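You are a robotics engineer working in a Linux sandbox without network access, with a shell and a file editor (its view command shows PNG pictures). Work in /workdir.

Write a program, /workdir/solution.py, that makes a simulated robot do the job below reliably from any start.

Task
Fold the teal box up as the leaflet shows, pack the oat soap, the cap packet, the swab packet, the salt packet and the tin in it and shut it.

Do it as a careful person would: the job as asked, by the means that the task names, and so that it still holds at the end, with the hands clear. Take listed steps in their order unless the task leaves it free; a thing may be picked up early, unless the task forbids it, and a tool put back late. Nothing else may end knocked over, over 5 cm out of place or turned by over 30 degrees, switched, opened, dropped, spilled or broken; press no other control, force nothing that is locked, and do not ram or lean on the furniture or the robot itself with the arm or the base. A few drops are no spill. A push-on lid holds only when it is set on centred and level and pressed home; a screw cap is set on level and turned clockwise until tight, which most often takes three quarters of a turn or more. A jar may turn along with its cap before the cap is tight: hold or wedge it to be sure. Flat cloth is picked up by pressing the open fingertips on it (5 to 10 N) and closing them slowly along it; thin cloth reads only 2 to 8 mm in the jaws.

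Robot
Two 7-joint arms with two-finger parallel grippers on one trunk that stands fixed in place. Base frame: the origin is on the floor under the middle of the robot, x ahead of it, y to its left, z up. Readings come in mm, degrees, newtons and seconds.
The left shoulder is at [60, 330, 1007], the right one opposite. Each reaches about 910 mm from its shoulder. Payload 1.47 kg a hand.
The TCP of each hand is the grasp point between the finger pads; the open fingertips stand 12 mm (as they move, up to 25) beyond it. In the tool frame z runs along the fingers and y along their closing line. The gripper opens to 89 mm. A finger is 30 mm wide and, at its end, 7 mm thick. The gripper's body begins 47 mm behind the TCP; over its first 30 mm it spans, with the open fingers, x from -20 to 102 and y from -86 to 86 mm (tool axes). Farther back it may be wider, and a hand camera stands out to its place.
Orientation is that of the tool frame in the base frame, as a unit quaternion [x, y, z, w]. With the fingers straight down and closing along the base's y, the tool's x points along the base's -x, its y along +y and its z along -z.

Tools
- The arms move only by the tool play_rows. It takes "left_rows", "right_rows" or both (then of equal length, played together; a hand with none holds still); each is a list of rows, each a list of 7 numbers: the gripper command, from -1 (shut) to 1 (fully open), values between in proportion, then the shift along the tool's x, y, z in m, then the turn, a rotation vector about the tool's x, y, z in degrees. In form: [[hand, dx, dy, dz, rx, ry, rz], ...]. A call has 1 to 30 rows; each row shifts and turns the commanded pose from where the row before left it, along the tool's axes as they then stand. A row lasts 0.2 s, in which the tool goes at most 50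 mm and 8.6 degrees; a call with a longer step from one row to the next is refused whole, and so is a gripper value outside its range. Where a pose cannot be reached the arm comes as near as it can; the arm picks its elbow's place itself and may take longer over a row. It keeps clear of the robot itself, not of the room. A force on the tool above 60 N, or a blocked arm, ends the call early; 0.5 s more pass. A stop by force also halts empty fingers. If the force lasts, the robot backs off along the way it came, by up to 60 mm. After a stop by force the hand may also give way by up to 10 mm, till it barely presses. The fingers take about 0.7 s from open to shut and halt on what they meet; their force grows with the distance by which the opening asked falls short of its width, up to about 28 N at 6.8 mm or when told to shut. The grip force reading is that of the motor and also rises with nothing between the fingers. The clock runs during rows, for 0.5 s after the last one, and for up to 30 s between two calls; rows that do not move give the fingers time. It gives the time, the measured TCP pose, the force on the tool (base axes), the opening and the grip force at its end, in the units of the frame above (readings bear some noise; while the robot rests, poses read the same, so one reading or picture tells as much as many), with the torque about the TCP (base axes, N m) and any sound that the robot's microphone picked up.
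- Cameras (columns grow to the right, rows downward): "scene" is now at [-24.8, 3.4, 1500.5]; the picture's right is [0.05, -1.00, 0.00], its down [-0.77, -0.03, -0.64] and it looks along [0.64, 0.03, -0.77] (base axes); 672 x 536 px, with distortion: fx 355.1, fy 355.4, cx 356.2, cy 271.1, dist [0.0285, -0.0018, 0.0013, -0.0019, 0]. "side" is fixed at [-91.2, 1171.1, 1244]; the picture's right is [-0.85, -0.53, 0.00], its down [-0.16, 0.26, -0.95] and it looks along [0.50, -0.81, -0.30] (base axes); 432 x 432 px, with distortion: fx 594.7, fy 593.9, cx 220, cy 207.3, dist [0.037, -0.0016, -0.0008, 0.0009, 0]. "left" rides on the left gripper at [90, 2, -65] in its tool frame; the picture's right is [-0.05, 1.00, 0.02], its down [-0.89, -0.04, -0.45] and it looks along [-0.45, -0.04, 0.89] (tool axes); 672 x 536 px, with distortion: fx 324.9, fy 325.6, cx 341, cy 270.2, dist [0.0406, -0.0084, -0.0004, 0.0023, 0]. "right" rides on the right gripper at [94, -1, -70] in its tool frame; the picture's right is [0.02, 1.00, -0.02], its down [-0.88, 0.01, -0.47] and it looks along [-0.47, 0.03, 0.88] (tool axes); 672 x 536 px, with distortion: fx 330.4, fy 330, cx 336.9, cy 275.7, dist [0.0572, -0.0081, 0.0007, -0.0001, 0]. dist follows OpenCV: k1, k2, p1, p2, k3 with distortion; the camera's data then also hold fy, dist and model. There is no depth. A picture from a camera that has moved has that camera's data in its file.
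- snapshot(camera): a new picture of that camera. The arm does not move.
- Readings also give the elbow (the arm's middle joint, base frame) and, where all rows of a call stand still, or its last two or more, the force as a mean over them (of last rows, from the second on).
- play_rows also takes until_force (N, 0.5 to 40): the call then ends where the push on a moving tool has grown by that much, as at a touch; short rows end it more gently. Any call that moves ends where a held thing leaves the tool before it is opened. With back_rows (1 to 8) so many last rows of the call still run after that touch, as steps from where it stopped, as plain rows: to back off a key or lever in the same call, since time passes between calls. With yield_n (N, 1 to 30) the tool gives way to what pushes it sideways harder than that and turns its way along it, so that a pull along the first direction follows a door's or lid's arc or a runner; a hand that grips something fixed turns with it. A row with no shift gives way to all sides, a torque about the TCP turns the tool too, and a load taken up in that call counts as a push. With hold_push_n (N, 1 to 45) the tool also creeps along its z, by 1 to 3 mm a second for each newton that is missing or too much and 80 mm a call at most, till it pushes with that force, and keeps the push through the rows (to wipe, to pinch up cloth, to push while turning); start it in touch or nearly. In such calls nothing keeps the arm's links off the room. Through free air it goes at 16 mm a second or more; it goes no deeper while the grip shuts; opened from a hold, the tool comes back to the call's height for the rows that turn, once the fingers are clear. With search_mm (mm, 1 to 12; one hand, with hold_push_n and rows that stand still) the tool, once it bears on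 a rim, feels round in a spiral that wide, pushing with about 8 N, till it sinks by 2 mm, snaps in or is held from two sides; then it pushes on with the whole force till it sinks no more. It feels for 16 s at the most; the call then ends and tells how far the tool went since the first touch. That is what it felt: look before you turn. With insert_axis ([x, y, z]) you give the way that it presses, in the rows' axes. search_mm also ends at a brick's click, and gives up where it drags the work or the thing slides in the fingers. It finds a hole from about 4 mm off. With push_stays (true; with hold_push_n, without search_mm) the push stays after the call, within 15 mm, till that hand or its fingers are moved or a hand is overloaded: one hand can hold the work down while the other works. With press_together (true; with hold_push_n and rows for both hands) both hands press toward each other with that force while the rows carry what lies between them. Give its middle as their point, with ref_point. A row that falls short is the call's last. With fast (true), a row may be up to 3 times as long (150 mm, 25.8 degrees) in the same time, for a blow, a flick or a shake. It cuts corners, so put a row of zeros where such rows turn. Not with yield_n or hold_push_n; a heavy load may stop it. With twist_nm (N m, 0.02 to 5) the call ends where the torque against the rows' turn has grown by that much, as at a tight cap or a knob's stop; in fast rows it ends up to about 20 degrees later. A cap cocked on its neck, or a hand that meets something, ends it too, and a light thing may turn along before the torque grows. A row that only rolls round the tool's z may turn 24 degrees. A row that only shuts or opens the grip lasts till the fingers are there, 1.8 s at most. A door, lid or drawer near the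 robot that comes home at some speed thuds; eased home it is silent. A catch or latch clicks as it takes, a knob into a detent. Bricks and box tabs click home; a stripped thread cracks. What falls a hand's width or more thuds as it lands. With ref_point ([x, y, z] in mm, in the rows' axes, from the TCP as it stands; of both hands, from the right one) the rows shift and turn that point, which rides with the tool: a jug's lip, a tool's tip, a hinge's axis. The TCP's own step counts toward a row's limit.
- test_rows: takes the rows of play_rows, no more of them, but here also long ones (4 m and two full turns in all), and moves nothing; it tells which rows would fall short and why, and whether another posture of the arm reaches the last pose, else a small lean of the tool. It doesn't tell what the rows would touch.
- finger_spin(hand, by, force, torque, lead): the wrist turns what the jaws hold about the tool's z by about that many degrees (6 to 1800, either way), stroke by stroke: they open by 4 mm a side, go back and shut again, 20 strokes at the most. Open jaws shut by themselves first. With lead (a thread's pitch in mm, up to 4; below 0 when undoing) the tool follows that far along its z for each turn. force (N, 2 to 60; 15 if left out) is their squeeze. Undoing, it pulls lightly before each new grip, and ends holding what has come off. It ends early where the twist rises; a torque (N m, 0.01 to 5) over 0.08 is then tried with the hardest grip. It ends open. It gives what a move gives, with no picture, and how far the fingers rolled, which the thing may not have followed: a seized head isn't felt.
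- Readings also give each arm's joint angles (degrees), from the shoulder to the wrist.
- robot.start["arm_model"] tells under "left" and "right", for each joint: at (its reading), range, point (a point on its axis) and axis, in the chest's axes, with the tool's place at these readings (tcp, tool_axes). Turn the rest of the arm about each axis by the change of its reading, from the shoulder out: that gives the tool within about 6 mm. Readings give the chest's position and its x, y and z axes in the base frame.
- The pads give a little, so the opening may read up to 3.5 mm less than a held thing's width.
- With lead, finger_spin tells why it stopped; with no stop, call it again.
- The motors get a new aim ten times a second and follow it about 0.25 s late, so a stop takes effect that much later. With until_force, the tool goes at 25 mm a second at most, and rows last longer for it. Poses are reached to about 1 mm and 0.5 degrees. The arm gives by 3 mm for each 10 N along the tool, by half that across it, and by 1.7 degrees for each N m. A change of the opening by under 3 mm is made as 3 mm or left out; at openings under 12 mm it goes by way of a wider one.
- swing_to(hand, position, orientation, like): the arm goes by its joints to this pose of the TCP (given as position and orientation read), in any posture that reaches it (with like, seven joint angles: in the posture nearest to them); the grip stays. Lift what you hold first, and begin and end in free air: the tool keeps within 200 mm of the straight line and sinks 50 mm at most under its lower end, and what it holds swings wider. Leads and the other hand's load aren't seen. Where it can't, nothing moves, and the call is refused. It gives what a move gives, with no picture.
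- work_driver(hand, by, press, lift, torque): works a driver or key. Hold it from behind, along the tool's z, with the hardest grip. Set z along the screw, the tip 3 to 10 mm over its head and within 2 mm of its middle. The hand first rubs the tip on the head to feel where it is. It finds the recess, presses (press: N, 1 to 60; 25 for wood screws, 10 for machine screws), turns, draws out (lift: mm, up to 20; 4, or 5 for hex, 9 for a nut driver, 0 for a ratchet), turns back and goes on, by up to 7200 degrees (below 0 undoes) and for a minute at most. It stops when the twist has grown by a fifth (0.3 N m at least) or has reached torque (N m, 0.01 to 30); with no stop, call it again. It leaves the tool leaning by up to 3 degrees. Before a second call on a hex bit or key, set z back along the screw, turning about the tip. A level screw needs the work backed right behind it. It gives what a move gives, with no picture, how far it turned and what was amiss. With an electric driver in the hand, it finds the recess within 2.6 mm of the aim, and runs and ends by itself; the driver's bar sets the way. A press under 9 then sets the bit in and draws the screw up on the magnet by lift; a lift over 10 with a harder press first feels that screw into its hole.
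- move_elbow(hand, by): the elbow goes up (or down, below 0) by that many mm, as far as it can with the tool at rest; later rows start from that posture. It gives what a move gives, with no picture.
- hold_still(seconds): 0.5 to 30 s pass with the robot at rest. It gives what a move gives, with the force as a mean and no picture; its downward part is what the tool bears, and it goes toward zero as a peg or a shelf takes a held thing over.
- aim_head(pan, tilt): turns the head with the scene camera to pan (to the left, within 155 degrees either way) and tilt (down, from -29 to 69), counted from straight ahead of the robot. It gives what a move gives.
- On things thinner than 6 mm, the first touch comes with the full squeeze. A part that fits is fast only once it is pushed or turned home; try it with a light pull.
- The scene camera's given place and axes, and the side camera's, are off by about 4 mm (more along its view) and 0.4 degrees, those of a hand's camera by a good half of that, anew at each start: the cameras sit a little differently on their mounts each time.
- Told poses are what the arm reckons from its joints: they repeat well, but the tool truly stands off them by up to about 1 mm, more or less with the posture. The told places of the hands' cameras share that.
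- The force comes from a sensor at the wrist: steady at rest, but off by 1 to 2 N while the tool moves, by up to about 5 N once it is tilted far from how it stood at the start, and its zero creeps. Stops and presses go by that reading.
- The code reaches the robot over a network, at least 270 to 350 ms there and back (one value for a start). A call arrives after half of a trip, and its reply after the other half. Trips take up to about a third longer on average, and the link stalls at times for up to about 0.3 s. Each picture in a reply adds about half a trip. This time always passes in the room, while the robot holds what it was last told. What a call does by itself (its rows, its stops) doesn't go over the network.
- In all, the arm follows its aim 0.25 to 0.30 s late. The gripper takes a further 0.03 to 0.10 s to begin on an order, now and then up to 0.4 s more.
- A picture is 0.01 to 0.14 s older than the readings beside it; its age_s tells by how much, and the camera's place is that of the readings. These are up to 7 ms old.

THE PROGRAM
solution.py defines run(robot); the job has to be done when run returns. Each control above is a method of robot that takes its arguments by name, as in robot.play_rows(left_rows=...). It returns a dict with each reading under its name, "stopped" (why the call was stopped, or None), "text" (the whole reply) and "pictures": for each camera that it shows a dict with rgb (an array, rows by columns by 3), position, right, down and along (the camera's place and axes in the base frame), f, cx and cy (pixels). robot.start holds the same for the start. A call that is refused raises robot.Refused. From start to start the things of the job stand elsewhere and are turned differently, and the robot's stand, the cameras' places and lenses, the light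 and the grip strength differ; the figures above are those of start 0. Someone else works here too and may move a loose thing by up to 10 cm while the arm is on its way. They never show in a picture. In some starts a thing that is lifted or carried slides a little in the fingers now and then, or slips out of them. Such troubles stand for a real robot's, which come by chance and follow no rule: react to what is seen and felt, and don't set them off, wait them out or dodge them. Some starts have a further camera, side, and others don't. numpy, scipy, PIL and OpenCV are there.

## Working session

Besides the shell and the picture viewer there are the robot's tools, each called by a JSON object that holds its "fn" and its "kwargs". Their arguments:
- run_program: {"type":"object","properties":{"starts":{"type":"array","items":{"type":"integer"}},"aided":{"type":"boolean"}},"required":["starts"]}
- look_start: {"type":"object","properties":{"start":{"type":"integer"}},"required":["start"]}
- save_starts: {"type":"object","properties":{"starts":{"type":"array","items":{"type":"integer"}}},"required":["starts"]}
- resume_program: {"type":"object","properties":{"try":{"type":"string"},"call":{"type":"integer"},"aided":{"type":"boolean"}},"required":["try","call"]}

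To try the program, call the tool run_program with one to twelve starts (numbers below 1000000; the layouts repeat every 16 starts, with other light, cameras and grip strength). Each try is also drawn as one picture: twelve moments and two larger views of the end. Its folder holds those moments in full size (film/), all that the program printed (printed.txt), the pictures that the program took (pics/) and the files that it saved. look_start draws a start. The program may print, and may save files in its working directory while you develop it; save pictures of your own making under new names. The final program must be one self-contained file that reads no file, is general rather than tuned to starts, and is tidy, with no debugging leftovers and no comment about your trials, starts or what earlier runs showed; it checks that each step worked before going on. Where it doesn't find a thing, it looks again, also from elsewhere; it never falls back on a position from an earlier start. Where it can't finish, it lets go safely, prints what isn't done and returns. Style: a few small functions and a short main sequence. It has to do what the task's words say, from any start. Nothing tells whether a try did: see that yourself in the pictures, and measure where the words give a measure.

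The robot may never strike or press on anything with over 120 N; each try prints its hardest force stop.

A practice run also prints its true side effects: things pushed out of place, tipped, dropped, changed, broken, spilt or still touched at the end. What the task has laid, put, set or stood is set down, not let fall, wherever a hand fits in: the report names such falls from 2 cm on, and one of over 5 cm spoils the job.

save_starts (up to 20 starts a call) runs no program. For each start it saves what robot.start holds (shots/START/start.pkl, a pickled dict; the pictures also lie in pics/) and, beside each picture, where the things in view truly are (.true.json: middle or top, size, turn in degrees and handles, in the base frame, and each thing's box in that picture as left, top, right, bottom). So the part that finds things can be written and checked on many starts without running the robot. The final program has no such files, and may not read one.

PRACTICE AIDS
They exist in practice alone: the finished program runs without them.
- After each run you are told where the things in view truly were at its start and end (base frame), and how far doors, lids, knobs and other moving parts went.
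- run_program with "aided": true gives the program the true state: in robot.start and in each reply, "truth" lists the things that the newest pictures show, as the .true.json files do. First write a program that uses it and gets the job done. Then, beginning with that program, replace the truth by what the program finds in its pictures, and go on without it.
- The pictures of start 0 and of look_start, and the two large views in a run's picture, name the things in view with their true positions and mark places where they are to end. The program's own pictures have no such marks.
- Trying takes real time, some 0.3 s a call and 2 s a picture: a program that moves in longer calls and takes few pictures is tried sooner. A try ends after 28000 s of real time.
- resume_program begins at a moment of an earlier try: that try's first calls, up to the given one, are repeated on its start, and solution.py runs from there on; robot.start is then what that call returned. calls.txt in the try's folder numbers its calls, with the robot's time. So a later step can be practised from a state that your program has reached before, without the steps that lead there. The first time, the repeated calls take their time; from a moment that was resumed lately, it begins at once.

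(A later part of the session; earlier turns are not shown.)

```bash
cd /workdir && ls dev runs && cat dev/lib1.py
```

```text
dev:
e1.py
e2.py
e3.py
e4.py
e5.py
e6.py
e7.py
last.sh
lib0.py
lib1.py
mont.py
vis.py

runs:
002_start0
003_start0
004_start0
005_start0
006_start12
007_start12
008_start12
009_start12
010_start12
011_start12
012_start12
013_start12
014_start12
015_start12
016_start12
017_start12
018_start12
019_start12
020_start12
021_start12
022_start12
import pickle
import numpy as np
import cv2
from scipy.spatial.transform import Rotation as Rot

np.set_printoptions(suppress=True, precision=1, linewidth=200)
DOWN = Rot.from_quat([0, 1, 0, 0])
def rz(a): return Rot.from_euler('z', a, degrees=True)
def ry(a): return Rot.from_euler('y', a, degrees=True)
def rx(a): return Rot.from_euler('x', a, degrees=True)
def vec(*a): return np.array(a, float)
def sind(a): return np.sin(np.radians(a))
def cosd(a): return np.cos(np.radians(a))
def tip_z(gap): return float(np.interp(gap, [0, 11, 22, 44, 67, 89], [24.3, 25.1, 24.9, 23.3, 19.2, 12]))
LOG = open('log.txt', 'w')
def log(*a): print(*a, file=LOG, flush=True)

class Hand:
    def __init__(s, bot, name):
        s.bot, s.name = bot, name
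        s.sync(); s.gap = s.read('finger_gap')
    def read(s, key): return s.bot.last[f'{s.name}_{key}']
    def measured(s): return np.array(s.read('position'), float), Rot.from_quat(s.read('orientation'))
    def force(s): return np.array(s.read('force'), float)
    def sync(s): s.p, s.R = s.measured()
    def split(s, R):
        z = R.apply([0, 0, 1.])
        ax = np.cross([0, 0, -1.], z); n = np.linalg.norm(ax)
        lean = ax / n * np.degrees(np.arctan2(n, -z[2])) if n > 1e-9 else np.zeros(3)
        x = (Rot.from_rotvec(lean, degrees=True).inv() * R).apply([-1., 0, 0])
        return lean, np.degrees(np.arctan2(x[1], x[0]))
    def yaw_now(s):
        sg = 1 if s.name == 'left' else -1
        p, R = s.measured()
        d = p - R.apply([0, 0, 247]) - s.read('elbow')
        return sg * s.read('joint angles')[6] + 180 + np.degrees(np.arctan2(d[1], d[0]))
    def path(s, poses, step=45, turn=8):
        near = lambda a, b: b + (a - b + 180) % 360 - 180
        out, p0 = [], s.p
        l0, y0 = s.split(s.R); y0 = near(y0, s.yaw_now())
        for p1, R1 in poses:
            p1 = np.asarray(p1, float)
            l1, y1 = (l0, y0) if R1 is None else s.split(R1)
            y1 = near(y1, y0)
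            if abs(y1 - y0) > 40:
                d = p1 - R1.apply([0, 0, 247]) - [60, 330 if s.name == 'left' else -330, 0]
                y1 = near(y1, 180 + np.degrees(np.arctan2(d[1], d[0])))
            n = int(max(1, np.ceil(np.linalg.norm(p1 - p0) / step), np.ceil(np.hypot(np.linalg.norm(l1 - l0), y1 - y0) / turn)))
            while True:
                seg = [(p0 + (p1 - p0) * f, Rot.from_rotvec(l0 + (l1 - l0) * f, degrees=True) * rz(y0 + (y1 - y0) * f) * DOWN) for f in np.arange(n + 1) / n]
                if max((a[1].inv() * b[1]).magnitude() for a, b in zip(seg, seg[1:])) < np.radians(8.5): break
                n += 1
            out += seg[1:]
            p0, l0, y0 = p1, l1, y1
        return out
    def home(s, p, yaw=180):
        sg = 1 if s.name == 'left' else -1
        az = np.degrees(np.arctan2(p[1] - sg * 330, p[0] - 60))
        s.swing(p, rz(yaw) * DOWN, [float(x) for x in (-sg * az, 0, 0, 115, 0, 65, sg * (yaw - az - 180))])
    def go(s, p, R=None, gap=None, step=45, turn=8, wait=0, **kw):
        return s.through([(p, R)], gap, step, turn, wait, **kw)
    def through(s, poses, gap=None, step=45, turn=8, wait=0, **kw):
        if gap is not None: s.gap = gap
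        path = s.path(poses, step, turn)
        return s.bot.play({s: path + path[-1:] * wait}, **kw)
    def by(s, d, **kw): return s.go(s.p + d, **kw)
    def swing(s, p, R, like):
        s.bot.last = s.bot.r.swing_to(hand=s.name, position=[float(x) for x in p], orientation=[float(x) for x in R.as_quat()], like=like)
        s.bot.last = s.bot.r.hold_still(seconds=.5)
        s.sync()
    def st(s, tag=''):
        log(tag, 't', s.bot.last['t'], s.name, 'cmd', s.p, 'is', s.read('position'), 'F', s.read('force'), 'gap', s.read('finger_gap'), 'q', [round(q) for q in s.read('joint angles')])

class Bot:
    def __init__(s, robot):
        s.r = robot; s.last = robot.start
        if 'left_position' not in s.last: s.last = robot.hold_still(seconds=.5)
        s.L, s.R = Hand(s, 'left'), Hand(s, 'right')
        s.k = 0
    def play(s, paths, **kw):
        n = max(len(p) for p in paths.values())
        for i in range(0, n, 30):
            args = {}
            for h, path in paths.items():
                rows = []
                for k in range(i, min(n, i + 30)):
                    p, R, h.gap = (*path[min(k, len(path) - 1)], h.gap)[:3]
                    rows.append([float(x) for x in (np.clip(h.gap / 44.4 - 1, -1, 1), *(h.R.inv().apply(p - h.p) / 1000), *(h.R.inv() * R).as_rotvec(degrees=True))])
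                    h.p, h.R = p, R
                args[h.name + '_rows'] = rows
            s.last = s.r.play_rows(**args, **kw)
            extra = [l for l in s.last['text'].split('\n') if not l.startswith(('t:', 'left_', 'right_', 'chest', 'head pan')) and 'joints allow' not in l]
            if extra: log('   !!', ' '.join(extra)[:300])
            short = any(np.linalg.norm(h.p - h.measured()[0]) > 15 for h in paths)
            if s.last['stopped'] or short:
                for h in paths: h.sync()
                return False
        return True
    def snap(s, cam, name=None):
        r = s.r.snapshot(camera=cam)
        if name: pickle.dump((s.last, r), open(name + '.pkl', 'wb'))
        return r['pictures'][cam]
    def truth(s):
        return {t['name'].replace('teal box ', ''): t for t in s.last.get('truth', [])}
    def tl(s, tag=''):
        T = s.truth()
        ab = lambda n: ''.join(w[0].upper() for w in n.split())
        b = T.get('teal box', {})
        log(tag, 't', s.last['t'], 'box', b.get('centre'), b.get('yaw'), b.get('tilt'), ' '.join(f"{ab(n)}={t['now']:g}" for n, t in sorted(T.items()) if 'now' in t))
```

```bash
cd /workdir && cat dev/e7.py && cat dev/e5.py && cat dev/vis.py dev/last.sh dev/mont.py
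```

```text
Z = vec(0, 0, 1)
class Box:
    def __init__(s, b): s.b = b; s.update()
    def update(s):
        T = s.b.truth(); t = T['inside']
        piv = {'back wall': (0, 86), 'front wall': (0, -88.3), 'left side': (-83.4, -1), 'right side': (83.4, -1)}
        yaw = t['yaw']
        s.c = vec(*t['top']); s.c[2] = TABLE + .8; s.yaw = yaw; s.B = rz(yaw)
    def P(s, *p): return s.c + s.B.apply(np.ravel(p))
    def pose(s, p, R, at=(0, 0, 24.3)):
        return s.P(p) - (s.B * R).apply(at), s.B * R
def tool(yaw, lean=0, to=(1, 0)):
    ax = np.cross(Z, [to[0], to[1], 0]); ax = ax / np.linalg.norm(ax)
    return Rot.from_rotvec(ax * lean, degrees=True) * rz(yaw) * DOWN
def over(h, pose, z=110, gap=None, **kw):
    p, R = pose; top = TABLE + z + 25
    way = [(vec(*h.p[:2], top), h.R)] if h.p[2] < top - 1 else []
    if gap is not None: h.gap = gap
    if (h.R.inv() * R).magnitude() > 1.75:
        aside = vec((h.p[0] + p[0]) / 2, (h.p[1] + p[1]) / 2 + (130 if h.name == 'left' else -130), top)
        way += [(aside, h.R), (aside, R)]
    mid = vec(*p[:2], max(TABLE + 95, p[2]))
    n = int(np.ceil((mid[2] - p[2]) / 12))
    return h.through(way + [(vec(*p[:2], max(top, p[2])), R), (mid, R)] + [(mid + (p - mid) * i / n, R) for i in range(1, n + 1)], **kw)
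def pin(h, X, x, y, R, gap=0, push=5):
    at = (0, 0, tip_z(gap))
    over(h, X.pose((x, y, 14), R, at), gap=gap)
    h.by([0, 0, -25], step=3, until_force=3); h.by([0, 0, -push], wait=1); h.st('pin')
def lift(h, z=110): h.go(vec(*h.p[:2], TABLE + z + 25))
def sweep(h, pose, a0, a1, da=7, **kw):
    return h.through([pose(a) for a in np.linspace(a0, a1, 2 + int(abs(a1 - a0) / da))], **kw)
CORNER = (-15, 0, 24.3)
def where(h, X, at=CORNER):
    p, R = h.measured(); return X.B.inv().apply(p + R.apply(at) - X.c)
def engage(h, X, edge, out, over_drive=6):
    out = vec(*out, 0); edge = vec(*edge, 0)
    Rt = tool(180 + np.degrees(np.arctan2(out[1], out[0])), .5, -out[:2])
    p, Rr = X.pose(edge + 7 * out + 6 * Z, Rt, CORNER)
    if np.linalg.norm(h.p - p) > 60: over(h, (p, Rr), gap=0)
    else: h.through([(vec(*p[:2], h.p[2]), Rr), (p, Rr)], step=10)
    h.through([X.pose(edge + 7 * out - 2 * Z, Rt, CORNER), X.pose(edge - 5 * Z, Rt, CORNER), X.pose(edge - 8 * out - 5 * Z, Rt, CORNER)], step=3)
    k = where(h, X); log('engaged', k - edge, X.B.inv().apply(h.force()), h.read('joint angles'))
    return Rt, k
def flap(b, X, h, hinge0, out2, length, amax, drive=7):
    out = vec(*out2, 0)
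    for attempt in range(3):
        Rt, k = engage(h, X, vec(*hinge0) + length * vec(*out2), out2)
        hinge = k - length * out
        def pose(a):
            d = out * cosd(a) + Z * sind(a)
            if a <= 90: return X.pose(hinge + (length - np.interp(a, [45, 90], [drive, 0])) * d - np.interp(a, [45, 90], [0, 15]) * Z, Rt, CORNER)
            return X.pose(hinge + (length - 15) * d + 1.5 * Z, Rt, CORNER)
        sweep(h, pose, 8, 35, 500 / length); h.st('35'); b.tl()
        if X.B.inv().apply(h.force()) @ out > 1.5: break
    sweep(h, pose, 35, amax, 400 / length, wait=2); h.st('max'); b.tl()
    sweep(h, pose, amax, min(91, amax * .6), 12); h.by(X.B.apply(20 * out)); lift(h); b.tl('rest'); X.update()
def start(b, X):
    b.L.home([450, 250, 980], 270); b.R.home([400, -250, 980], 180)
def sides(b, X):
    L, R = b.L, b.R
    pin(L, X, 0, 35, tool(270, 25, (0, 1)), 0, 8)
    for s in (1, -1): flap(b, X, R, (83.4 * s, -15), (s, 0), 53.1, 164)
def ear(b, X, h, sx, sy, amax=160):
    hinge = vec(sx * 84, -85.8 if sy < 0 else 83.6, 24)
    Rt = tool(90 if sy < 0 else 270)
    def pose(a):
        d = vec(-sx * sind(a), sy * cosd(a), 0); n = vec(sx * cosd(a), sy * sind(a), 0)
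        corner = vec(11 * np.clip(n[0] * 4, -1, 1), 14 * np.clip(n[1] * 4, -1, 1), 0)
        return X.pose(hinge + 36 * d + corner, Rt)
    p, Rr = pose(0); over(h, (p + X.B.apply([sx * 40, 0, 0]), Rr), gap=0)
    sweep(h, pose, 0, amax, 12, step=12); b.tl()
    sweep(h, pose, amax, 60, 15); lift(h); b.tl('ear')
def ears(b, X):
    L, R = b.L, b.R
    for sx in (-1, 1): ear(b, X, R, sx, -1)
    lift(L); over(L, X.pose((0, 150, 110), tool(270)))
    pin(R, X, 0, -45, tool(90, 15, (0, -1)), 0, 5)
    for sx in (-1, 1): ear(b, X, L, sx, 1)
    for sx in (1, -1):
        over(L, X.pose((sx * 130, 50, 24), tool(270)))
        L.through([X.pose((sx * 88, 50, 24), tool(270)), X.pose((sx * 120, 50, 24), tool(270))], step=10); lift(L); b.tl('raised')
    lift(R); X.update()
d = lambda a: vec(0, -cosd(a), sind(a))
def ftop(fw, fold): return vec(0, -88.3, 0) + 54 * d(fw) + 5 * d(fw + min(90, fold * .7))
def front(b, X):
    L, R = b.L, b.R
    over(R, X.pose((0, -220, 110), tool(90)))
    pin(L, X, 0, 55, tool(270, 25, (0, 1)), 0, 8)
    flap(b, X, R, (0, -88.3), (0, -1), 109.2, 92, 6); b.snap('right')
TABLE = 746.2
def run(robot):
    b = Bot(robot); X = Box(b)
    for f in (start, sides, ears, front):
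        f(b, X); log('=== done', f.__name__, b.last['t'])
Z = vec(0, 0, 1)
class Box:
    def __init__(s, b): s.b = b; s.update()
    def update(s):
        T = s.b.truth(); t = T['inside']
        piv = {'back wall': (0, 86), 'front wall': (0, -88.3), 'left side': (-83.4, -1), 'right side': (83.4, -1)}
        yaw = t['yaw']
        s.c = vec(*t['top']); s.c[2] = TABLE + .8; s.yaw = yaw; s.B = rz(yaw)
    def P(s, *p): return s.c + s.B.apply(np.ravel(p))
    def pose(s, p, R, at=(0, 0, 24.3)):
        return s.P(p) - (s.B * R).apply(at), s.B * R
def tool(yaw, lean=0, to=(1, 0)):
    ax = np.cross(Z, [to[0], to[1], 0]); ax = ax / np.linalg.norm(ax)
    return Rot.from_rotvec(ax * lean, degrees=True) * rz(yaw) * DOWN
def over(h, pose, z=110, gap=None, **kw):
    p, R = pose; top = TABLE + z + 25
    way = [(vec(*h.p[:2], top), h.R)] if h.p[2] < top - 1 else []
    if gap is not None: h.gap = gap
    mid = vec(*p[:2], max(TABLE + 95, p[2]))
    n = int(np.ceil((mid[2] - p[2]) / 12))
    return h.through(way + [(vec(*p[:2], max(top, p[2])), R), (mid, R)] + [(mid + (p - mid) * i / n, R) for i in range(1, n + 1)], **kw)
def pin(h, X, x, y, R, gap=0, push=5):
    at = (0, 0, tip_z(gap))
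    over(h, X.pose((x, y, 14), R, at), gap=gap)
    h.by([0, 0, -25], step=3, until_force=3); h.by([0, 0, -push], wait=1); h.st('pin')
def lift(h, z=110): h.go(vec(*h.p[:2], TABLE + z + 25))
def arc(X, hinge, out, length, R, side, gap, reach=18, floor=None):
    hinge = vec(*hinge, 0); out = vec(*out, 0); up = -R.apply(Z)
    th = np.degrees(np.arctan2(up @ out, up[2]))
    def pose(a, off=0):
        d = out * cosd(a) + Z * sind(a)
        k = hinge + length * d - reach * (up if a < 90 - th else d) + (1 + off) * (out * sind(max(a, 90 - th)) - Z * cosd(max(a, 90 - th)))
        if floor is not None: k[2] = max(k[2], floor)
        return X.pose(k, R, (15 * side, 0, tip_z(gap)))
    return pose
def sweep(h, pose, a0, a1, da=7, **kw):
    return h.through([pose(a) for a in np.linspace(a0, a1, 2 + int(abs(a1 - a0) / da))], **kw)

def start(b, X):
    L, R = b.L, b.R
    L.home([450, 250, 980], 180); R.home([400, -250, 980], 180)
    pin(L, X, 0, 60, tool(180), 70, 4); b.tl()
    L.go(L.p + [-17, 0, 0], rz(2) * L.R, step=3, wait=2); L.st('drag'); b.tl()
    lift(L); X.update()
def sides(b, X):
    L, R = b.L, b.R
    over(L, X.pose((-100, 150, 110), tool(180)))
    pin(R, X, 104, -30, tool(180, 15, (0, -1)), 0, 5); b.tl()
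    hook = arc(X, (83.4, 50), (-1, 0), 220, tool(180, 40, (-1, 0)), 1, 30)
    p, Rr = hook(-3)
    over(L, (p + X.B.apply([-25, 0, 0]), Rr), gap=30); L.go(p); L.st()
    sweep(L, hook, -3, 62, 3, wait=2); L.st(); b.tl('rolled'); b.snap('scene'); b.snap('side')
    sweep(L, hook, 62, -3, 3, wait=2); L.by(X.B.apply([-25, 0, 0])); b.tl('down')
    lift(R); b.tl('free'); X.update()
    over(R, X.pose((150, -30, 110), tool(180)), gap=30)
    pin(L, X, -35, 55, tool(270, 15, (0, 1)), 0, 6)
    far = arc(X, (83.4, -25), (1, 0), 53, tool(180, 10, (1, 0)), -1, 30, reach=16, floor=8)
    over(R, far(25, 6), gap=30); R.st()
    sweep(R, far, 35, 60, wait=2); R.st(); b.tl()
    sweep(R, far, 60, 143, wait=2); R.st(); b.tl(); b.snap('scene'); b.snap('side')
    sweep(R, far, 143, 60); lift(R); b.tl(); X.update()
    hook = arc(X, (-83.4, 30), (-1, 0), 53, tool(180, 35, (-1, 0)), 1, 30, reach=17)
    p, Rr = hook(-10)
    over(L, (p + X.B.apply([-25, 0, 0]), Rr), gap=30)
    pin(R, X, 30, -55, tool(90, 15, (0, -1)), 0, 6)
    sweep(L, hook, -10, 143, wait=2); L.st(); b.tl(); b.snap('scene'); b.snap('side')
    sweep(L, hook, 143, 60); lift(L); b.tl(); X.update()
def ear(b, X, h, sx, sy):
    hinge = vec(sx * 90, -85.8 if sy < 0 else 83.6, 24)
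    Rt = tool(90 if sy < 0 else 270)
    def pose(a):
        d = vec(-sx * sind(a), sy * cosd(a), 0); n = vec(sx * cosd(a), sy * sind(a), 0)
        corner = vec(11 * np.clip(n[0] * 4, -1, 1), 14 * np.clip(n[1] * 4, -1, 1), 0)
        return X.pose(hinge + 36 * d + corner, Rt)
    p, Rr = pose(0); over(h, (p + X.B.apply([sx * 32, 0, 0]), Rr), gap=0)
    sweep(h, pose, 0, 172, 12, step=12); b.tl()
    sweep(h, pose, 172, 70, 15); lift(h); b.tl('ear')

def ears2(b, X):
    L, R = b.L, b.R
    for sx in (-1, 1): ear(b, X, R, sx, -1)
    for sx in (1, -1):
        over(R, X.pose((sx * 135, -55, 24), tool(90)))
        R.through([X.pose((sx * 95, -55, 24), tool(90))], step=10); b.tl()
        R.through([X.pose((sx * 125, -55, 24), tool(90))], step=10); lift(R); b.tl('raised')
def out(b, X):
    L, R = b.L, b.R
    L.go(L.p + [-66, 70, 0], rz(7) * L.R, step=8, wait=2); L.st('drag'); b.tl(); X.update(); b.snap('scene')
def precrease(b, X, h, x, hy, sy, r, a1):
    Rt = tool(180, 40, (-1, 0)); up = -Rt.apply(Z)
    pose = lambda a: X.pose(vec(x, hy + sy * r * cosd(a), r * sind(a)) - 15 * up, Rt, (15, 6.5 * sy, tip_z(0)))
    p, Rr = pose(-np.degrees(10 / r))
    over(h, (p + X.B.apply([-25, 0, 0]), Rr), gap=0); h.go(p, step=10); h.st()
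    sweep(h, pose, 0, a1, 600 / r, wait=1); h.st(); b.tl('pre'); b.snap('side')
    sweep(h, pose, a1, 10, 600 / r); h.by(X.B.apply([-30, 0, 0])); b.tl('rest')
def front(b, X):
    L, R = b.L, b.R
    precrease(b, X, R, -80, -88.3, -1, 72, 55)
d = lambda a: vec(0, -cosd(a), sind(a))
def ftop(fw, fold): return vec(0, -88.3, 0) + 54 * d(fw) + 5 * d(fw + min(90, fold * .7))
def crease(b, X):
    L, R = b.L, b.R
    lean = 35; Rl = tool(180, lean, (0, 1)); lead = (0, -6.5, tip_z(0))
    up, n = d(90 + lean), d(180 + lean)
    def pose(fw, fold):
        a = fw + fold; top = ftop(fw, fold)
        if a <= 90 + lean: return X.pose(top + 50 * d(a) - 14 * up - 6 * n, Rl, lead)
        return X.pose(top + 36 * d(a) - np.interp(a - lean, [90, 125], [6, 1]) * n, Rl, lead)
    def seg(a, c, n):
        R.through([pose(*x) for x in np.linspace(a, c, n)], wait=1, step=12); R.st(str(c)); b.tl()
    lift(L); pin(L, X, 0, 65, tool(270, 30, (0, 1)), 0, 6)
    p, Rr = pose(22, 0)
    over(R, (p + X.B.apply([0, -12, 0]), Rr), gap=0)
    seg((22, 0), (22, 20), 4); seg((22, 20), (22, 60), 6); b.snap('right'); seg((22, 60), (22, 100), 6); b.snap('side'); seg((22, 100), (22, 140), 6); b.snap('right')
    seg((22, 140), (22, 50), 6); lift(R); b.tl('rest')
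def roll(b, X):
    L, R = b.L, b.R
    def pose(fw, fold, off=0):
        Rl = tool(90, np.interp(fw, [22, 85], [45, 0]), (0, -1)); a = fw + fold
        slip = np.interp(fw, [22, 85], [0, 6])
        if a <= 180: return X.pose(ftop(fw, fold) + (50.5 + off) * d(a) + [0, 0, slip / 4], Rl, (slip, 0, 24.3))
        return X.pose(ftop(fw, fold) + np.interp(a, [180, 270], [40, 47]) * d(a) + d(a - 90), Rl, (15, 0, 24.3))
    lift(L); pin(L, X, 0, 65, tool(270, 25, (0, 1)), 0, 6)
    over(R, pose(22, 2, 12), gap=0); b.tl('over'); R.st()
    R.through([pose(22, 2)], step=5)
    way = [(22, 2), (22, 40), (55, 40), (87, 40), (87, 70), (87, 95), (87, 120), (88, 150), (90, 180)]
    for a, c in zip(way, way[1:]):
        R.through([pose(*f) for f in np.linspace(a, c, 7)]); R.st(str(c)); b.tl()
    R.by(X.B.apply([0, -3, -3]), step=1); R.st(); b.tl('press'); b.snap('right')
    R.by(X.B.apply([0, 25, 0]), step=5); b.tl('open'); lift(R); b.tl(); b.snap('right')
TABLE = 746.2
def run(robot):
    b = Bot(robot); X = Box(b)
    b.L.p = b.L.p - [0, 0, 6]
    for f in (roll,):
        f(b, X); log('=== done', f.__name__, b.last['t'])
import cv2, numpy as np, pickle, json
from scipy.spatial.transform import Rotation as Rot
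def project(p, P):
    P = np.asarray(P, float); d = P - np.array(p['position'])
    z = d @ np.array(p['along']); x = d @ np.array(p['right']) / z; y = d @ np.array(p['down']) / z
    k1, k2, p1, p2, k3 = p['dist']; r2 = np.minimum(x * x + y * y, 3)
    k = 1 + k1 * r2 + k2 * r2 ** 2
    u = x * k + 2 * p1 * x * y + p2 * (r2 + 2 * x * x); v = y * k + p1 * (r2 + 2 * y * y) + 2 * p2 * x * y
    out = np.stack([u * p['f'] + p['cx'], v * p['fy'] + p['cy']], -1)
    out[z <= 0] = -1000
    return out
def rect(p, o, ex, ey, xr, yr, s):
    X, Y = np.meshgrid(np.arange(xr[0], xr[1], 1 / s), np.arange(yr[0], yr[1], 1 / s))
    uv = project(p, np.array(o) + X[..., None] * np.array(ex) + Y[..., None] * np.array(ey)).astype(np.float32)
    return cv2.remap(np.ascontiguousarray(p['rgb'][:, :, ::-1]), uv[..., 0], uv[..., 1], cv2.INTER_CUBIC)
def grid(im, xr, yr, s, d=10, lab=20):
    ov = im.copy()
    for x in range(int(np.ceil(xr[0] / d)) * d, xr[1], d):
        cv2.line(ov, (int((x - xr[0]) * s), 0), (int((x - xr[0]) * s), im.shape[0]), (0, 0, 255) if x % 50 == 0 else (255, 255, 0), 1)
    for y in range(int(np.ceil(yr[0] / d)) * d, yr[1], d):
        cv2.line(ov, (0, int((y - yr[0]) * s)), (im.shape[1], int((y - yr[0]) * s)), (0, 0, 255) if y % 50 == 0 else (255, 255, 0), 1)
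    im = cv2.addWeighted(im, .78, ov, .22, 0)
    for x in range(int(np.ceil(xr[0] / lab)) * lab, xr[1], lab): cv2.putText(im, str(x), (int((x - xr[0]) * s), 10), 0, .35, (0, 0, 255))
    for y in range(int(np.ceil(yr[0] / lab)) * lab, yr[1], lab): cv2.putText(im, str(y), (0, int((y - yr[0]) * s)), 0, .35, (0, 0, 255))
    return im
#!/bin/bash
cd /workdir/runs; for d in $(ls -d * | sort -n | tail -${1:-1}); do echo "== $d"; grep -v "changed by as much" $d/log.txt | cut -c1-330; done; date
import sys, glob, os, cv2, numpy as np
# mont.py [run|-] cols scale  names...
runs = sorted(glob.glob('/workdir/runs/*'))
d = runs[-1] if sys.argv[1] == '-' else [r for r in runs if os.path.basename(r).startswith(sys.argv[1])][0]
cols, sc = int(sys.argv[2]), float(sys.argv[3])
fs = [f for f in sorted(glob.glob(d + '/pics/*.png')) if not os.path.basename(f).startswith('000')]
if len(sys.argv) > 4: fs = eval('[fs[i] for i in np.r_[%s]]' % sys.argv[4])
ims = []
for f in fs:
    im = cv2.imread(f)
    if 'scene' in f: im = im[130:450, 140:540]
    if 'side' in f: im = im[90:330, 110:410]
    im = cv2.resize(im, (int(672 * sc), int(536 * sc)), interpolation=cv2.INTER_CUBIC)
    cv2.putText(im, os.path.basename(f)[:-4], (5, 15), 0, .5, (0, 0, 255), 1); ims.append(im)
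ims += [ims[0] * 0] * (-len(ims) % cols)
cv2.imwrite('/workdir/tmp/a.png', np.vstack([np.hstack(ims[i:i + cols]) for i in range(0, len(ims), cols)]))
print(len(fs))
```

```bash
cd /workdir && dev/last.sh && cat runs/022_start12/calls.txt | cut -c1-150 && ls runs/022_start12 runs/022_start12/pics start0/pics shots/12 shots/12/pics
```

```text
== 022_start12
=== done start 12.3
pin t 18.8 left cmd [433.6  44.1 768.2] is [434.1, 43.8, 775.7] F [-5.0, 3.0, 16.7] gap 0.0 q [14, 17, 21, 137, 49, 19, 79]
engaged [-0.2 -1.9 -0.6] [10.5 -0.3  2.8] [25.1, 41.1, 7.4, 92.4, -7.7, 45.7, 34.2]
35 t 27.1 right cmd [572.3 -13.1 797.3] is [576.8, -15.2, 800.0] F [6.9, -0.8, 1.8] gap 0.0 q [25, 37, 8, 95, -7, 48, 34]
 t 27.1 box [433.0, -3.0, 747.0] 0.0 0 BW=0 FW=0 LBE=0 LS=0 L=-0 RBE=0.1 RFE=0 RS=32.2 WT=0
max t 32.2 right cmd [498.  -15.7 782.8] is [500.4, -15.3, 791.1] F [0.1, -1.9, 12.8] gap 0.0 q [27, 27, 9, 112, -7, 41, 38]
 t 32.2 box [433.0, -3.0, 747.0] 0.0 0 BW=0 FW=-0 IW=0 LBE=0 LS=0 RBE=-23.6 RFE=-23.6 RS=149.1 WT=0
rest t 37.4 box [434.0, -3.0, 747.0] 0.0 0 BW=0 FW=-0 LBE=0 LS=0 L=-0 RBE=-11 RFE=-11 RS=78.9 WT=0
engaged [ 5.1 -1.  -5.8] [-7.1 -0.9  2.8] [38.9, 8.9, 14.2, 145.7, -3.9, 26.4, -123.8]
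35 t 52.3 right cmd [303.1 -18.  792.1] is [298.6, -20.0, 789.8] F [-9.5, -3.1, 2.3] gap 0.0 q [38, 6, 14, 144, -2, 32, -127]
 t 52.3 box [445.0, -1.0, 747.0] 2.0 0 BW=0 FW=0 LBE=0.1 LFE=0 LS=26.2 L=-0 RBE=-11 RFE=-11 RS=78.7
max t 57.4 right cmd [377.5 -18.  777.6] is [377.2, -17.3, 784.6] F [-8.2, -3.0, 16.7] gap 0.0 q [33, 14, 11, 134, -5, 33, -132]
 t 57.4 box [447.0, 0.0, 747.0] 3.0 0 BW=0 FW=-0 IW=0 LBE=-42.9 LFE=-43 LS=155.5 RBE=-11 RS=78.6 WT=0
rest t 63.1 box [446.0, 0.0, 747.0] 3.0 0 BW=0 FW=0 LBE=-32.8 LFE=-32.2 LS=83.8 L=-0 RBE=-11 RFE=-11 RS=78.6
=== done sides 63.1
 t 77.3 box [445.0, -1.0, 747.0] 3.0 0 BW=0 FW=0 IW=-0 LBE=-32.7 LFE=155.7 LS=83.8 RBE=-11 RS=78.6 WT=0
ear t 81.3 box [445.0, -1.0, 747.0] 3.0 0 BW=0 FW=-0 IW=-0 LBE=-32.5 LFE=80.7 LS=83.8 RBE=-11 RS=78.6 WT=0
 t 89.8 box [445.0, -1.0, 747.0] 3.0 0 BW=0 FW=-0 LBE=-32.1 LFE=80.7 LS=83.7 RBE=-11 RFE=149.7 RS=73.6 WT=0
ear t 94.4 box [445.0, -1.0, 747.0] 3.0 0 BW=0 FW=-0 LBE=-32 LFE=80.7 LS=83.7 RBE=-11 RFE=78.4 RS=73.6 WT=0
pin t 103.8 right cmd [448.6 -49.2 770.6] is [449.0, -48.7, 775.2] F [-3.3, -2.3, 10.4] gap 0.0 q [-3, 22, 34, 133, 3, 22, 113]
 t 111.2 box [444.0, -1.0, 747.0] 3.0 0 BW=0 FW=0 IW=-0 LBE=146.6 LFE=80.6 LS=79.4 RFE=78.4 RS=73.7 WT=0
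ear t 115.0 box [444.0, -1.0, 747.0] 3.0 0 BW=0 FW=0 IW=-0 LBE=76 LFE=80.6 LS=79.1 RFE=78.4 RS=73.7 WT=0
 t 122.5 box [444.0, -1.0, 747.0] 3.0 0 BW=0 FW=0 IW=-0 LFE=80.6 LS=79.1 RBE=151.5 RFE=78.4 RS=72.8 WT=0
ear t 126.4 box [444.0, 0.0, 747.0] 3.0 0 BW=0 FW=0 IW=-0 LFE=80.6 LS=79.1 RBE=78.5 RFE=78.4 RS=72.6 WT=0
raised t 133.1 box [443.0, 0.0, 747.0] 4.0 0 FW=0 IW=0 LBE=75.9 LFE=80.6 LS=79.1 RBE=78.5 RFE=78.4 RS=79.7 WT=0
raised t 140.2 box [451.0, -1.0, 747.0] 0.0 0 FW=0 IW=0 LBE=75.9 LFE=80.6 LS=82.9 RBE=78.5 RFE=78.3 RS=79.6 WT=0
=== done ears 141.7
pin t 149.5 left cmd [451.7  65.9 768.4] is [452.1, 65.4, 775.9] F [-5.2, 3.0, 16.2] gap 0.0 q [16, 17, 14, 135, 49, 23, 74]
engaged [ 2.5 -1.  -0.9] [ -1.9 -15.4  11.3] [-12.1, 12.4, 27.6, 141.2, -13.7, 28.5, 117.6]
35 t 157.7 right cmd [ 452.5 -188.7  829.7] is [452.1, -190.3, 829.5] F [-1.0, -3.1, 1.2] gap 0.0 q [-12, 4, 32, 139, -4, 39, 112]
 t 157.7 box [453.0, 2.0, 747.0] 0.0 0 BW=0 FW=17 IW=14.6 LBE=75.9 LFE=80.5 LS=82.9 RBE=78.4 RS=79.5 WT=18.2
max t 162.5 right cmd [ 452.5 -100.8  866.2] is [452.0, -101.7, 866.6] F [0.1, -0.2, 0.0] gap 0.0 q [-5, 6, 36, 129, -5, 46, 124]
 t 162.5 box [453.0, 1.0, 747.0] 0.0 0 BW=0 FW=1.1 LBE=75.8 LFE=80.5 LS=82.9 RBE=78.4 RFE=78.2 RS=79.5 WT=2.5
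rest t 166.7 box [453.0, 1.0, 747.0] 0.0 0 BW=0 FW=1.1 IW=-1.6 LBE=75.8 LS=82.9 RBE=78.4 RFE=78.2 RS=79.5 WT=2.5
=== done front 166.7
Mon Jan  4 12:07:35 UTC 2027
1 5.7 s swing_to
2 7.0 s hold_still
3 11.1 s swing_to
4 12.3 s hold_still
5 15.8 s play_rows
6 17.6 s play_rows
7 18.8 s play_rows
8 22.8 s play_rows
9 25.4 s play_rows
10 27.1 s play_rows
11 32.2 s play_rows
12 34.7 s play_rows
13 36.0 s play_rows
14 37.4 s play_rows
15 45.1 s play_rows
16 47.9 s play_rows
17 50.6 s play_rows
18 52.3 s play_rows
19 57.4 s play_rows
20 59.8 s play_rows
21 61.8 s play_rows
22 63.1 s play_rows
23 70.0 s play_rows
24 72.7 s play_rows
25 77.3 s play_rows
26 79.8 s play_rows
27 81.3 s play_rows
28 85.0 s play_rows
29 89.8 s play_rows
30 93.2 s play_rows
31 94.4 s play_rows
32 96.1 s play_rows
33 98.0 s play_rows
34 100.7 s play_rows
35 102.5 s play_rows
36 103.8 s play_rows
37 106.5 s play_rows
38 111.2 s play_rows
39 113.7 s play_rows
40 115.0 s play_rows
41 117.8 s play_rows
42 122.5 s play_rows
43 125.0 s play_rows
44 126.4 s play_rows
45 128.9 s play_rows
46 131.6 s play_rows
47 133.1 s play_rows
48 136.2 s play_rows
49 138.9 s play_rows
50 140.2 s play_rows
51 141.7 s play_rows
52 143.5 s play_rows
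53 146.4 s play_rows
54 148.2 s play_rows
55 149.5 s play_rows
56 152.8 s play_rows
57 155.5 s play_rows
58 157.7 s play_rows
59 162.5 s play_rows
60 164.4 s play_rows
61 165.5 s play_rows
62 166.7 s play_rows
63 167.1 s snapshot
runs/022_start12:
calls.txt
film
film.png
log.txt
pics
printed.txt
solution.py

runs/022_start12/pics:
000_left.json
000_left.png
000_right.json
000_right.png
000_scene.json
000_scene.png
000_side.json
000_side.png
086_right.json
086_right.png

shots/12:
pics
start.pkl

shots/12/pics:
000_left.json
000_left.png
000_left.true.json
000_right.json
000_right.png
000_right.true.json
000_scene.json
000_scene.png
000_scene.true.json
000_side.json
000_side.png
000_side.true.json

start0/pics:
000_left.json
000_left.png
000_right.json
000_right.png
000_scene.json
000_scene.png
000_side.json
000_side.png
```

View /workdir/start0/pics/000_scene.png

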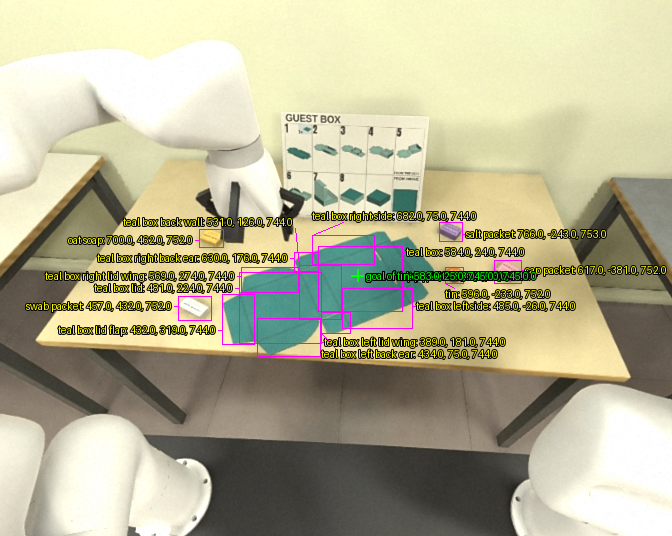

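```bash
cd /workdir && ls -lt tmp | head -50; ls runs/002_start0/pics runs/003_start0/pics; cat shots/12/pics/000_scene.true.json | head -150
```

```text
total 7292
-rw-r--r-- 1 agent agent 1098193 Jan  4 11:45 a.png
-rw-r--r-- 1 agent agent 1993336 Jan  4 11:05 b.png
-rw-r--r-- 1 agent agent 2168396 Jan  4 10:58 m1.png
-rw-r--r-- 1 agent agent 2196331 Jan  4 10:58 m0.png
runs/002_start0/pics:
000_left.json
000_left.png
000_right.json
000_right.png
000_scene.json
000_scene.png
000_side.json
000_side.png
003_left.json
003_left.png
006_left.json
006_left.png
008_left.json
008_left.png
010_left.json
010_left.png
013_left.json
013_left.png
015_left.json
015_left.png

runs/003_start0/pics:
000_left.json
000_left.png
000_right.json
000_right.png
000_scene.json
000_scene.png
000_side.json
000_side.png
003_left.json
003_left.png
007_left.json
007_left.png
010_left.json
010_left.png
014_left.json
014_left.png
018_left.json
018_left.png
022_left.json
022_left.png
025_left.json
025_left.png
090_right.json
090_right.png
093_right.json
093_right.png
096_right.json
096_right.png
099_right.json
099_right.png
103_right.json
103_right.png
105_right.json
105_right.png
109_right.json
109_right.png
111_right.json
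111_right.png
116_right.json
116_right.png
118_right.json
118_right.png
122_right.json
122_right.png
124_right.json
124_right.png
128_right.json
128_right.png
130_right.json
130_right.png
134_right.json
134_right.png
136_right.json
136_right.png
{"time_s": 0.0, "things": [{"name": "teal box", "centre": [436.0, -2.0, 747.0], "size": [167.0, 174.0, 2.0], "yaw": 2.0, "tilt": 0, "foot_top_z": [746.0, 748.0], "box": [315, 270, 379, 321]}, {"name": "oat soap", "centre": [665.0, -271.0, 756.0], "size": [62.0, 42.0, 21.0], "yaw": 60.0, "tilt": 0, "foot_top_z": [746.0, 767.0], "box": [415, 226, 438, 244]}, {"name": "teal box inside", "top": [436.0, -1.0, 748.0], "size": [141.0, 141.0], "yaw": 2.0}, {"name": "cap packet", "centre": [547.0, 392.0, 755.0], "size": [50.0, 50.0, 18.0], "yaw": 48.0, "tilt": 0, "foot_top_z": [746.0, 764.0], "box": [209, 252, 233, 272]}, {"name": "swab packet", "centre": [532.0, -316.0, 755.0], "size": [76.0, 34.0, 19.0], "yaw": 29.0, "tilt": 0, "foot_top_z": [746.0, 765.0], "box": [435, 254, 461, 279]}, {"name": "salt packet", "centre": [751.0, -38.0, 755.0], "size": [58.0, 42.0, 19.0], "yaw": 144.0, "tilt": 0, "foot_top_z": [746.0, 764.0], "box": [347, 208, 366, 226]}, {"name": "tin", "centre": [474.0, 375.0, 755.0], "size": [43.0, 43.0, 18.0], "yaw": 161.0, "tilt": 0, "foot_top_z": [746.0, 764.0], "box": [213, 274, 229, 288]}, {"name": "teal box inner wall", "centre": [440.0, -175.0, 747.0], "handles": [[441.0, -193.0, 747.0]], "moves": "turns", "axis": [-1.0, -0.03, 0.0], "pivot": [440.0, -148.0, 747.0], "now": -0.0, "shut_open": [90.0, 0.0], "box": [393, 270, 418, 318]}, {"name": "teal box right front ear", "centre": [549.0, -113.0, 747.0], "handles": [[545.0, -136.0, 747.0]], "moves": "turns", "axis": [-1.0, -0.03, 0.0], "pivot": [549.0, -84.0, 747.0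], "now": -0.0, "shut_open": [90.0, 0.0], "box": [372, 257, 392, 270]}, {"name": "teal box wall top", "centre": [440.0, -146.0, 747.0], "moves": "turns", "axis": [-1.0, -0.03, 0.0], "pivot": [439.0, -143.0, 747.0], "now": -0.0, "shut_open": [90.0, 0.0], "box": [391, 270, 400, 318]}, {"name": "teal box front wall", "centre": [439.0, -116.0, 747.0], "moves": "turns", "axis": [-1.0, -0.03, 0.0], "pivot": [438.0, -89.0, 747.0], "now": -0.0, "shut_open": [90.0, 0.0], "box": [374, 270, 399, 320]}, {"name": "teal box lid", "centre": [430.0, 222.0, 747.0], "moves": "turns", "axis": [1.0, 0.03, 0.0], "pivot": [432.0, 139.0, 747.0], "now": 0.0, "shut_open": [90.0, 0.0], "box": [235, 272, 300, 321]}, {"name": "teal box back wall", "centre": [433.0, 112.0, 747.0], "moves": "turns", "axis": [1.0, 0.03, 0.0], "pivot": [433.0, 85.0, 747.0], "now": -0.0, "shut_open": [90.0, 0.0], "box": [296, 271, 318, 321]}, {"name": "teal box left lid wing", "centre": [328.0, 224.0, 747.0], "handles": [[310.0, 236.0, 747.0]], "moves": "turns", "axis": [-0.03, 1.0, 0.0], "pivot": [350.0, 221.0, 747.0], "now": 0.0, "shut_open": [90.0, 0.0], "box": [237, 319, 294, 336]}, {"name": "teal box right lid wing", "centre": [531.0, 229.0, 747.0], "handles": [[548.0, 242.0, 747.0]], "moves": "turns", "axis": [0.03, -1.0, 0.0], "pivot": [510.0, 225.0, 747.0], "now": 0.0, "shut_open": [90.0, 0.0], "box": [248, 261, 299, 273]}, {"name": "teal box right side", "centre": [546.0, 1.0, 747.0], "moves": "turns", "axis": [0.03, -1.0, 0.0], "pivot": [519.0, 0.0, 747.0], "now": -0.0, "shut_open": [90.0, 0.0], "box": [318, 257, 374, 271]}]}
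```

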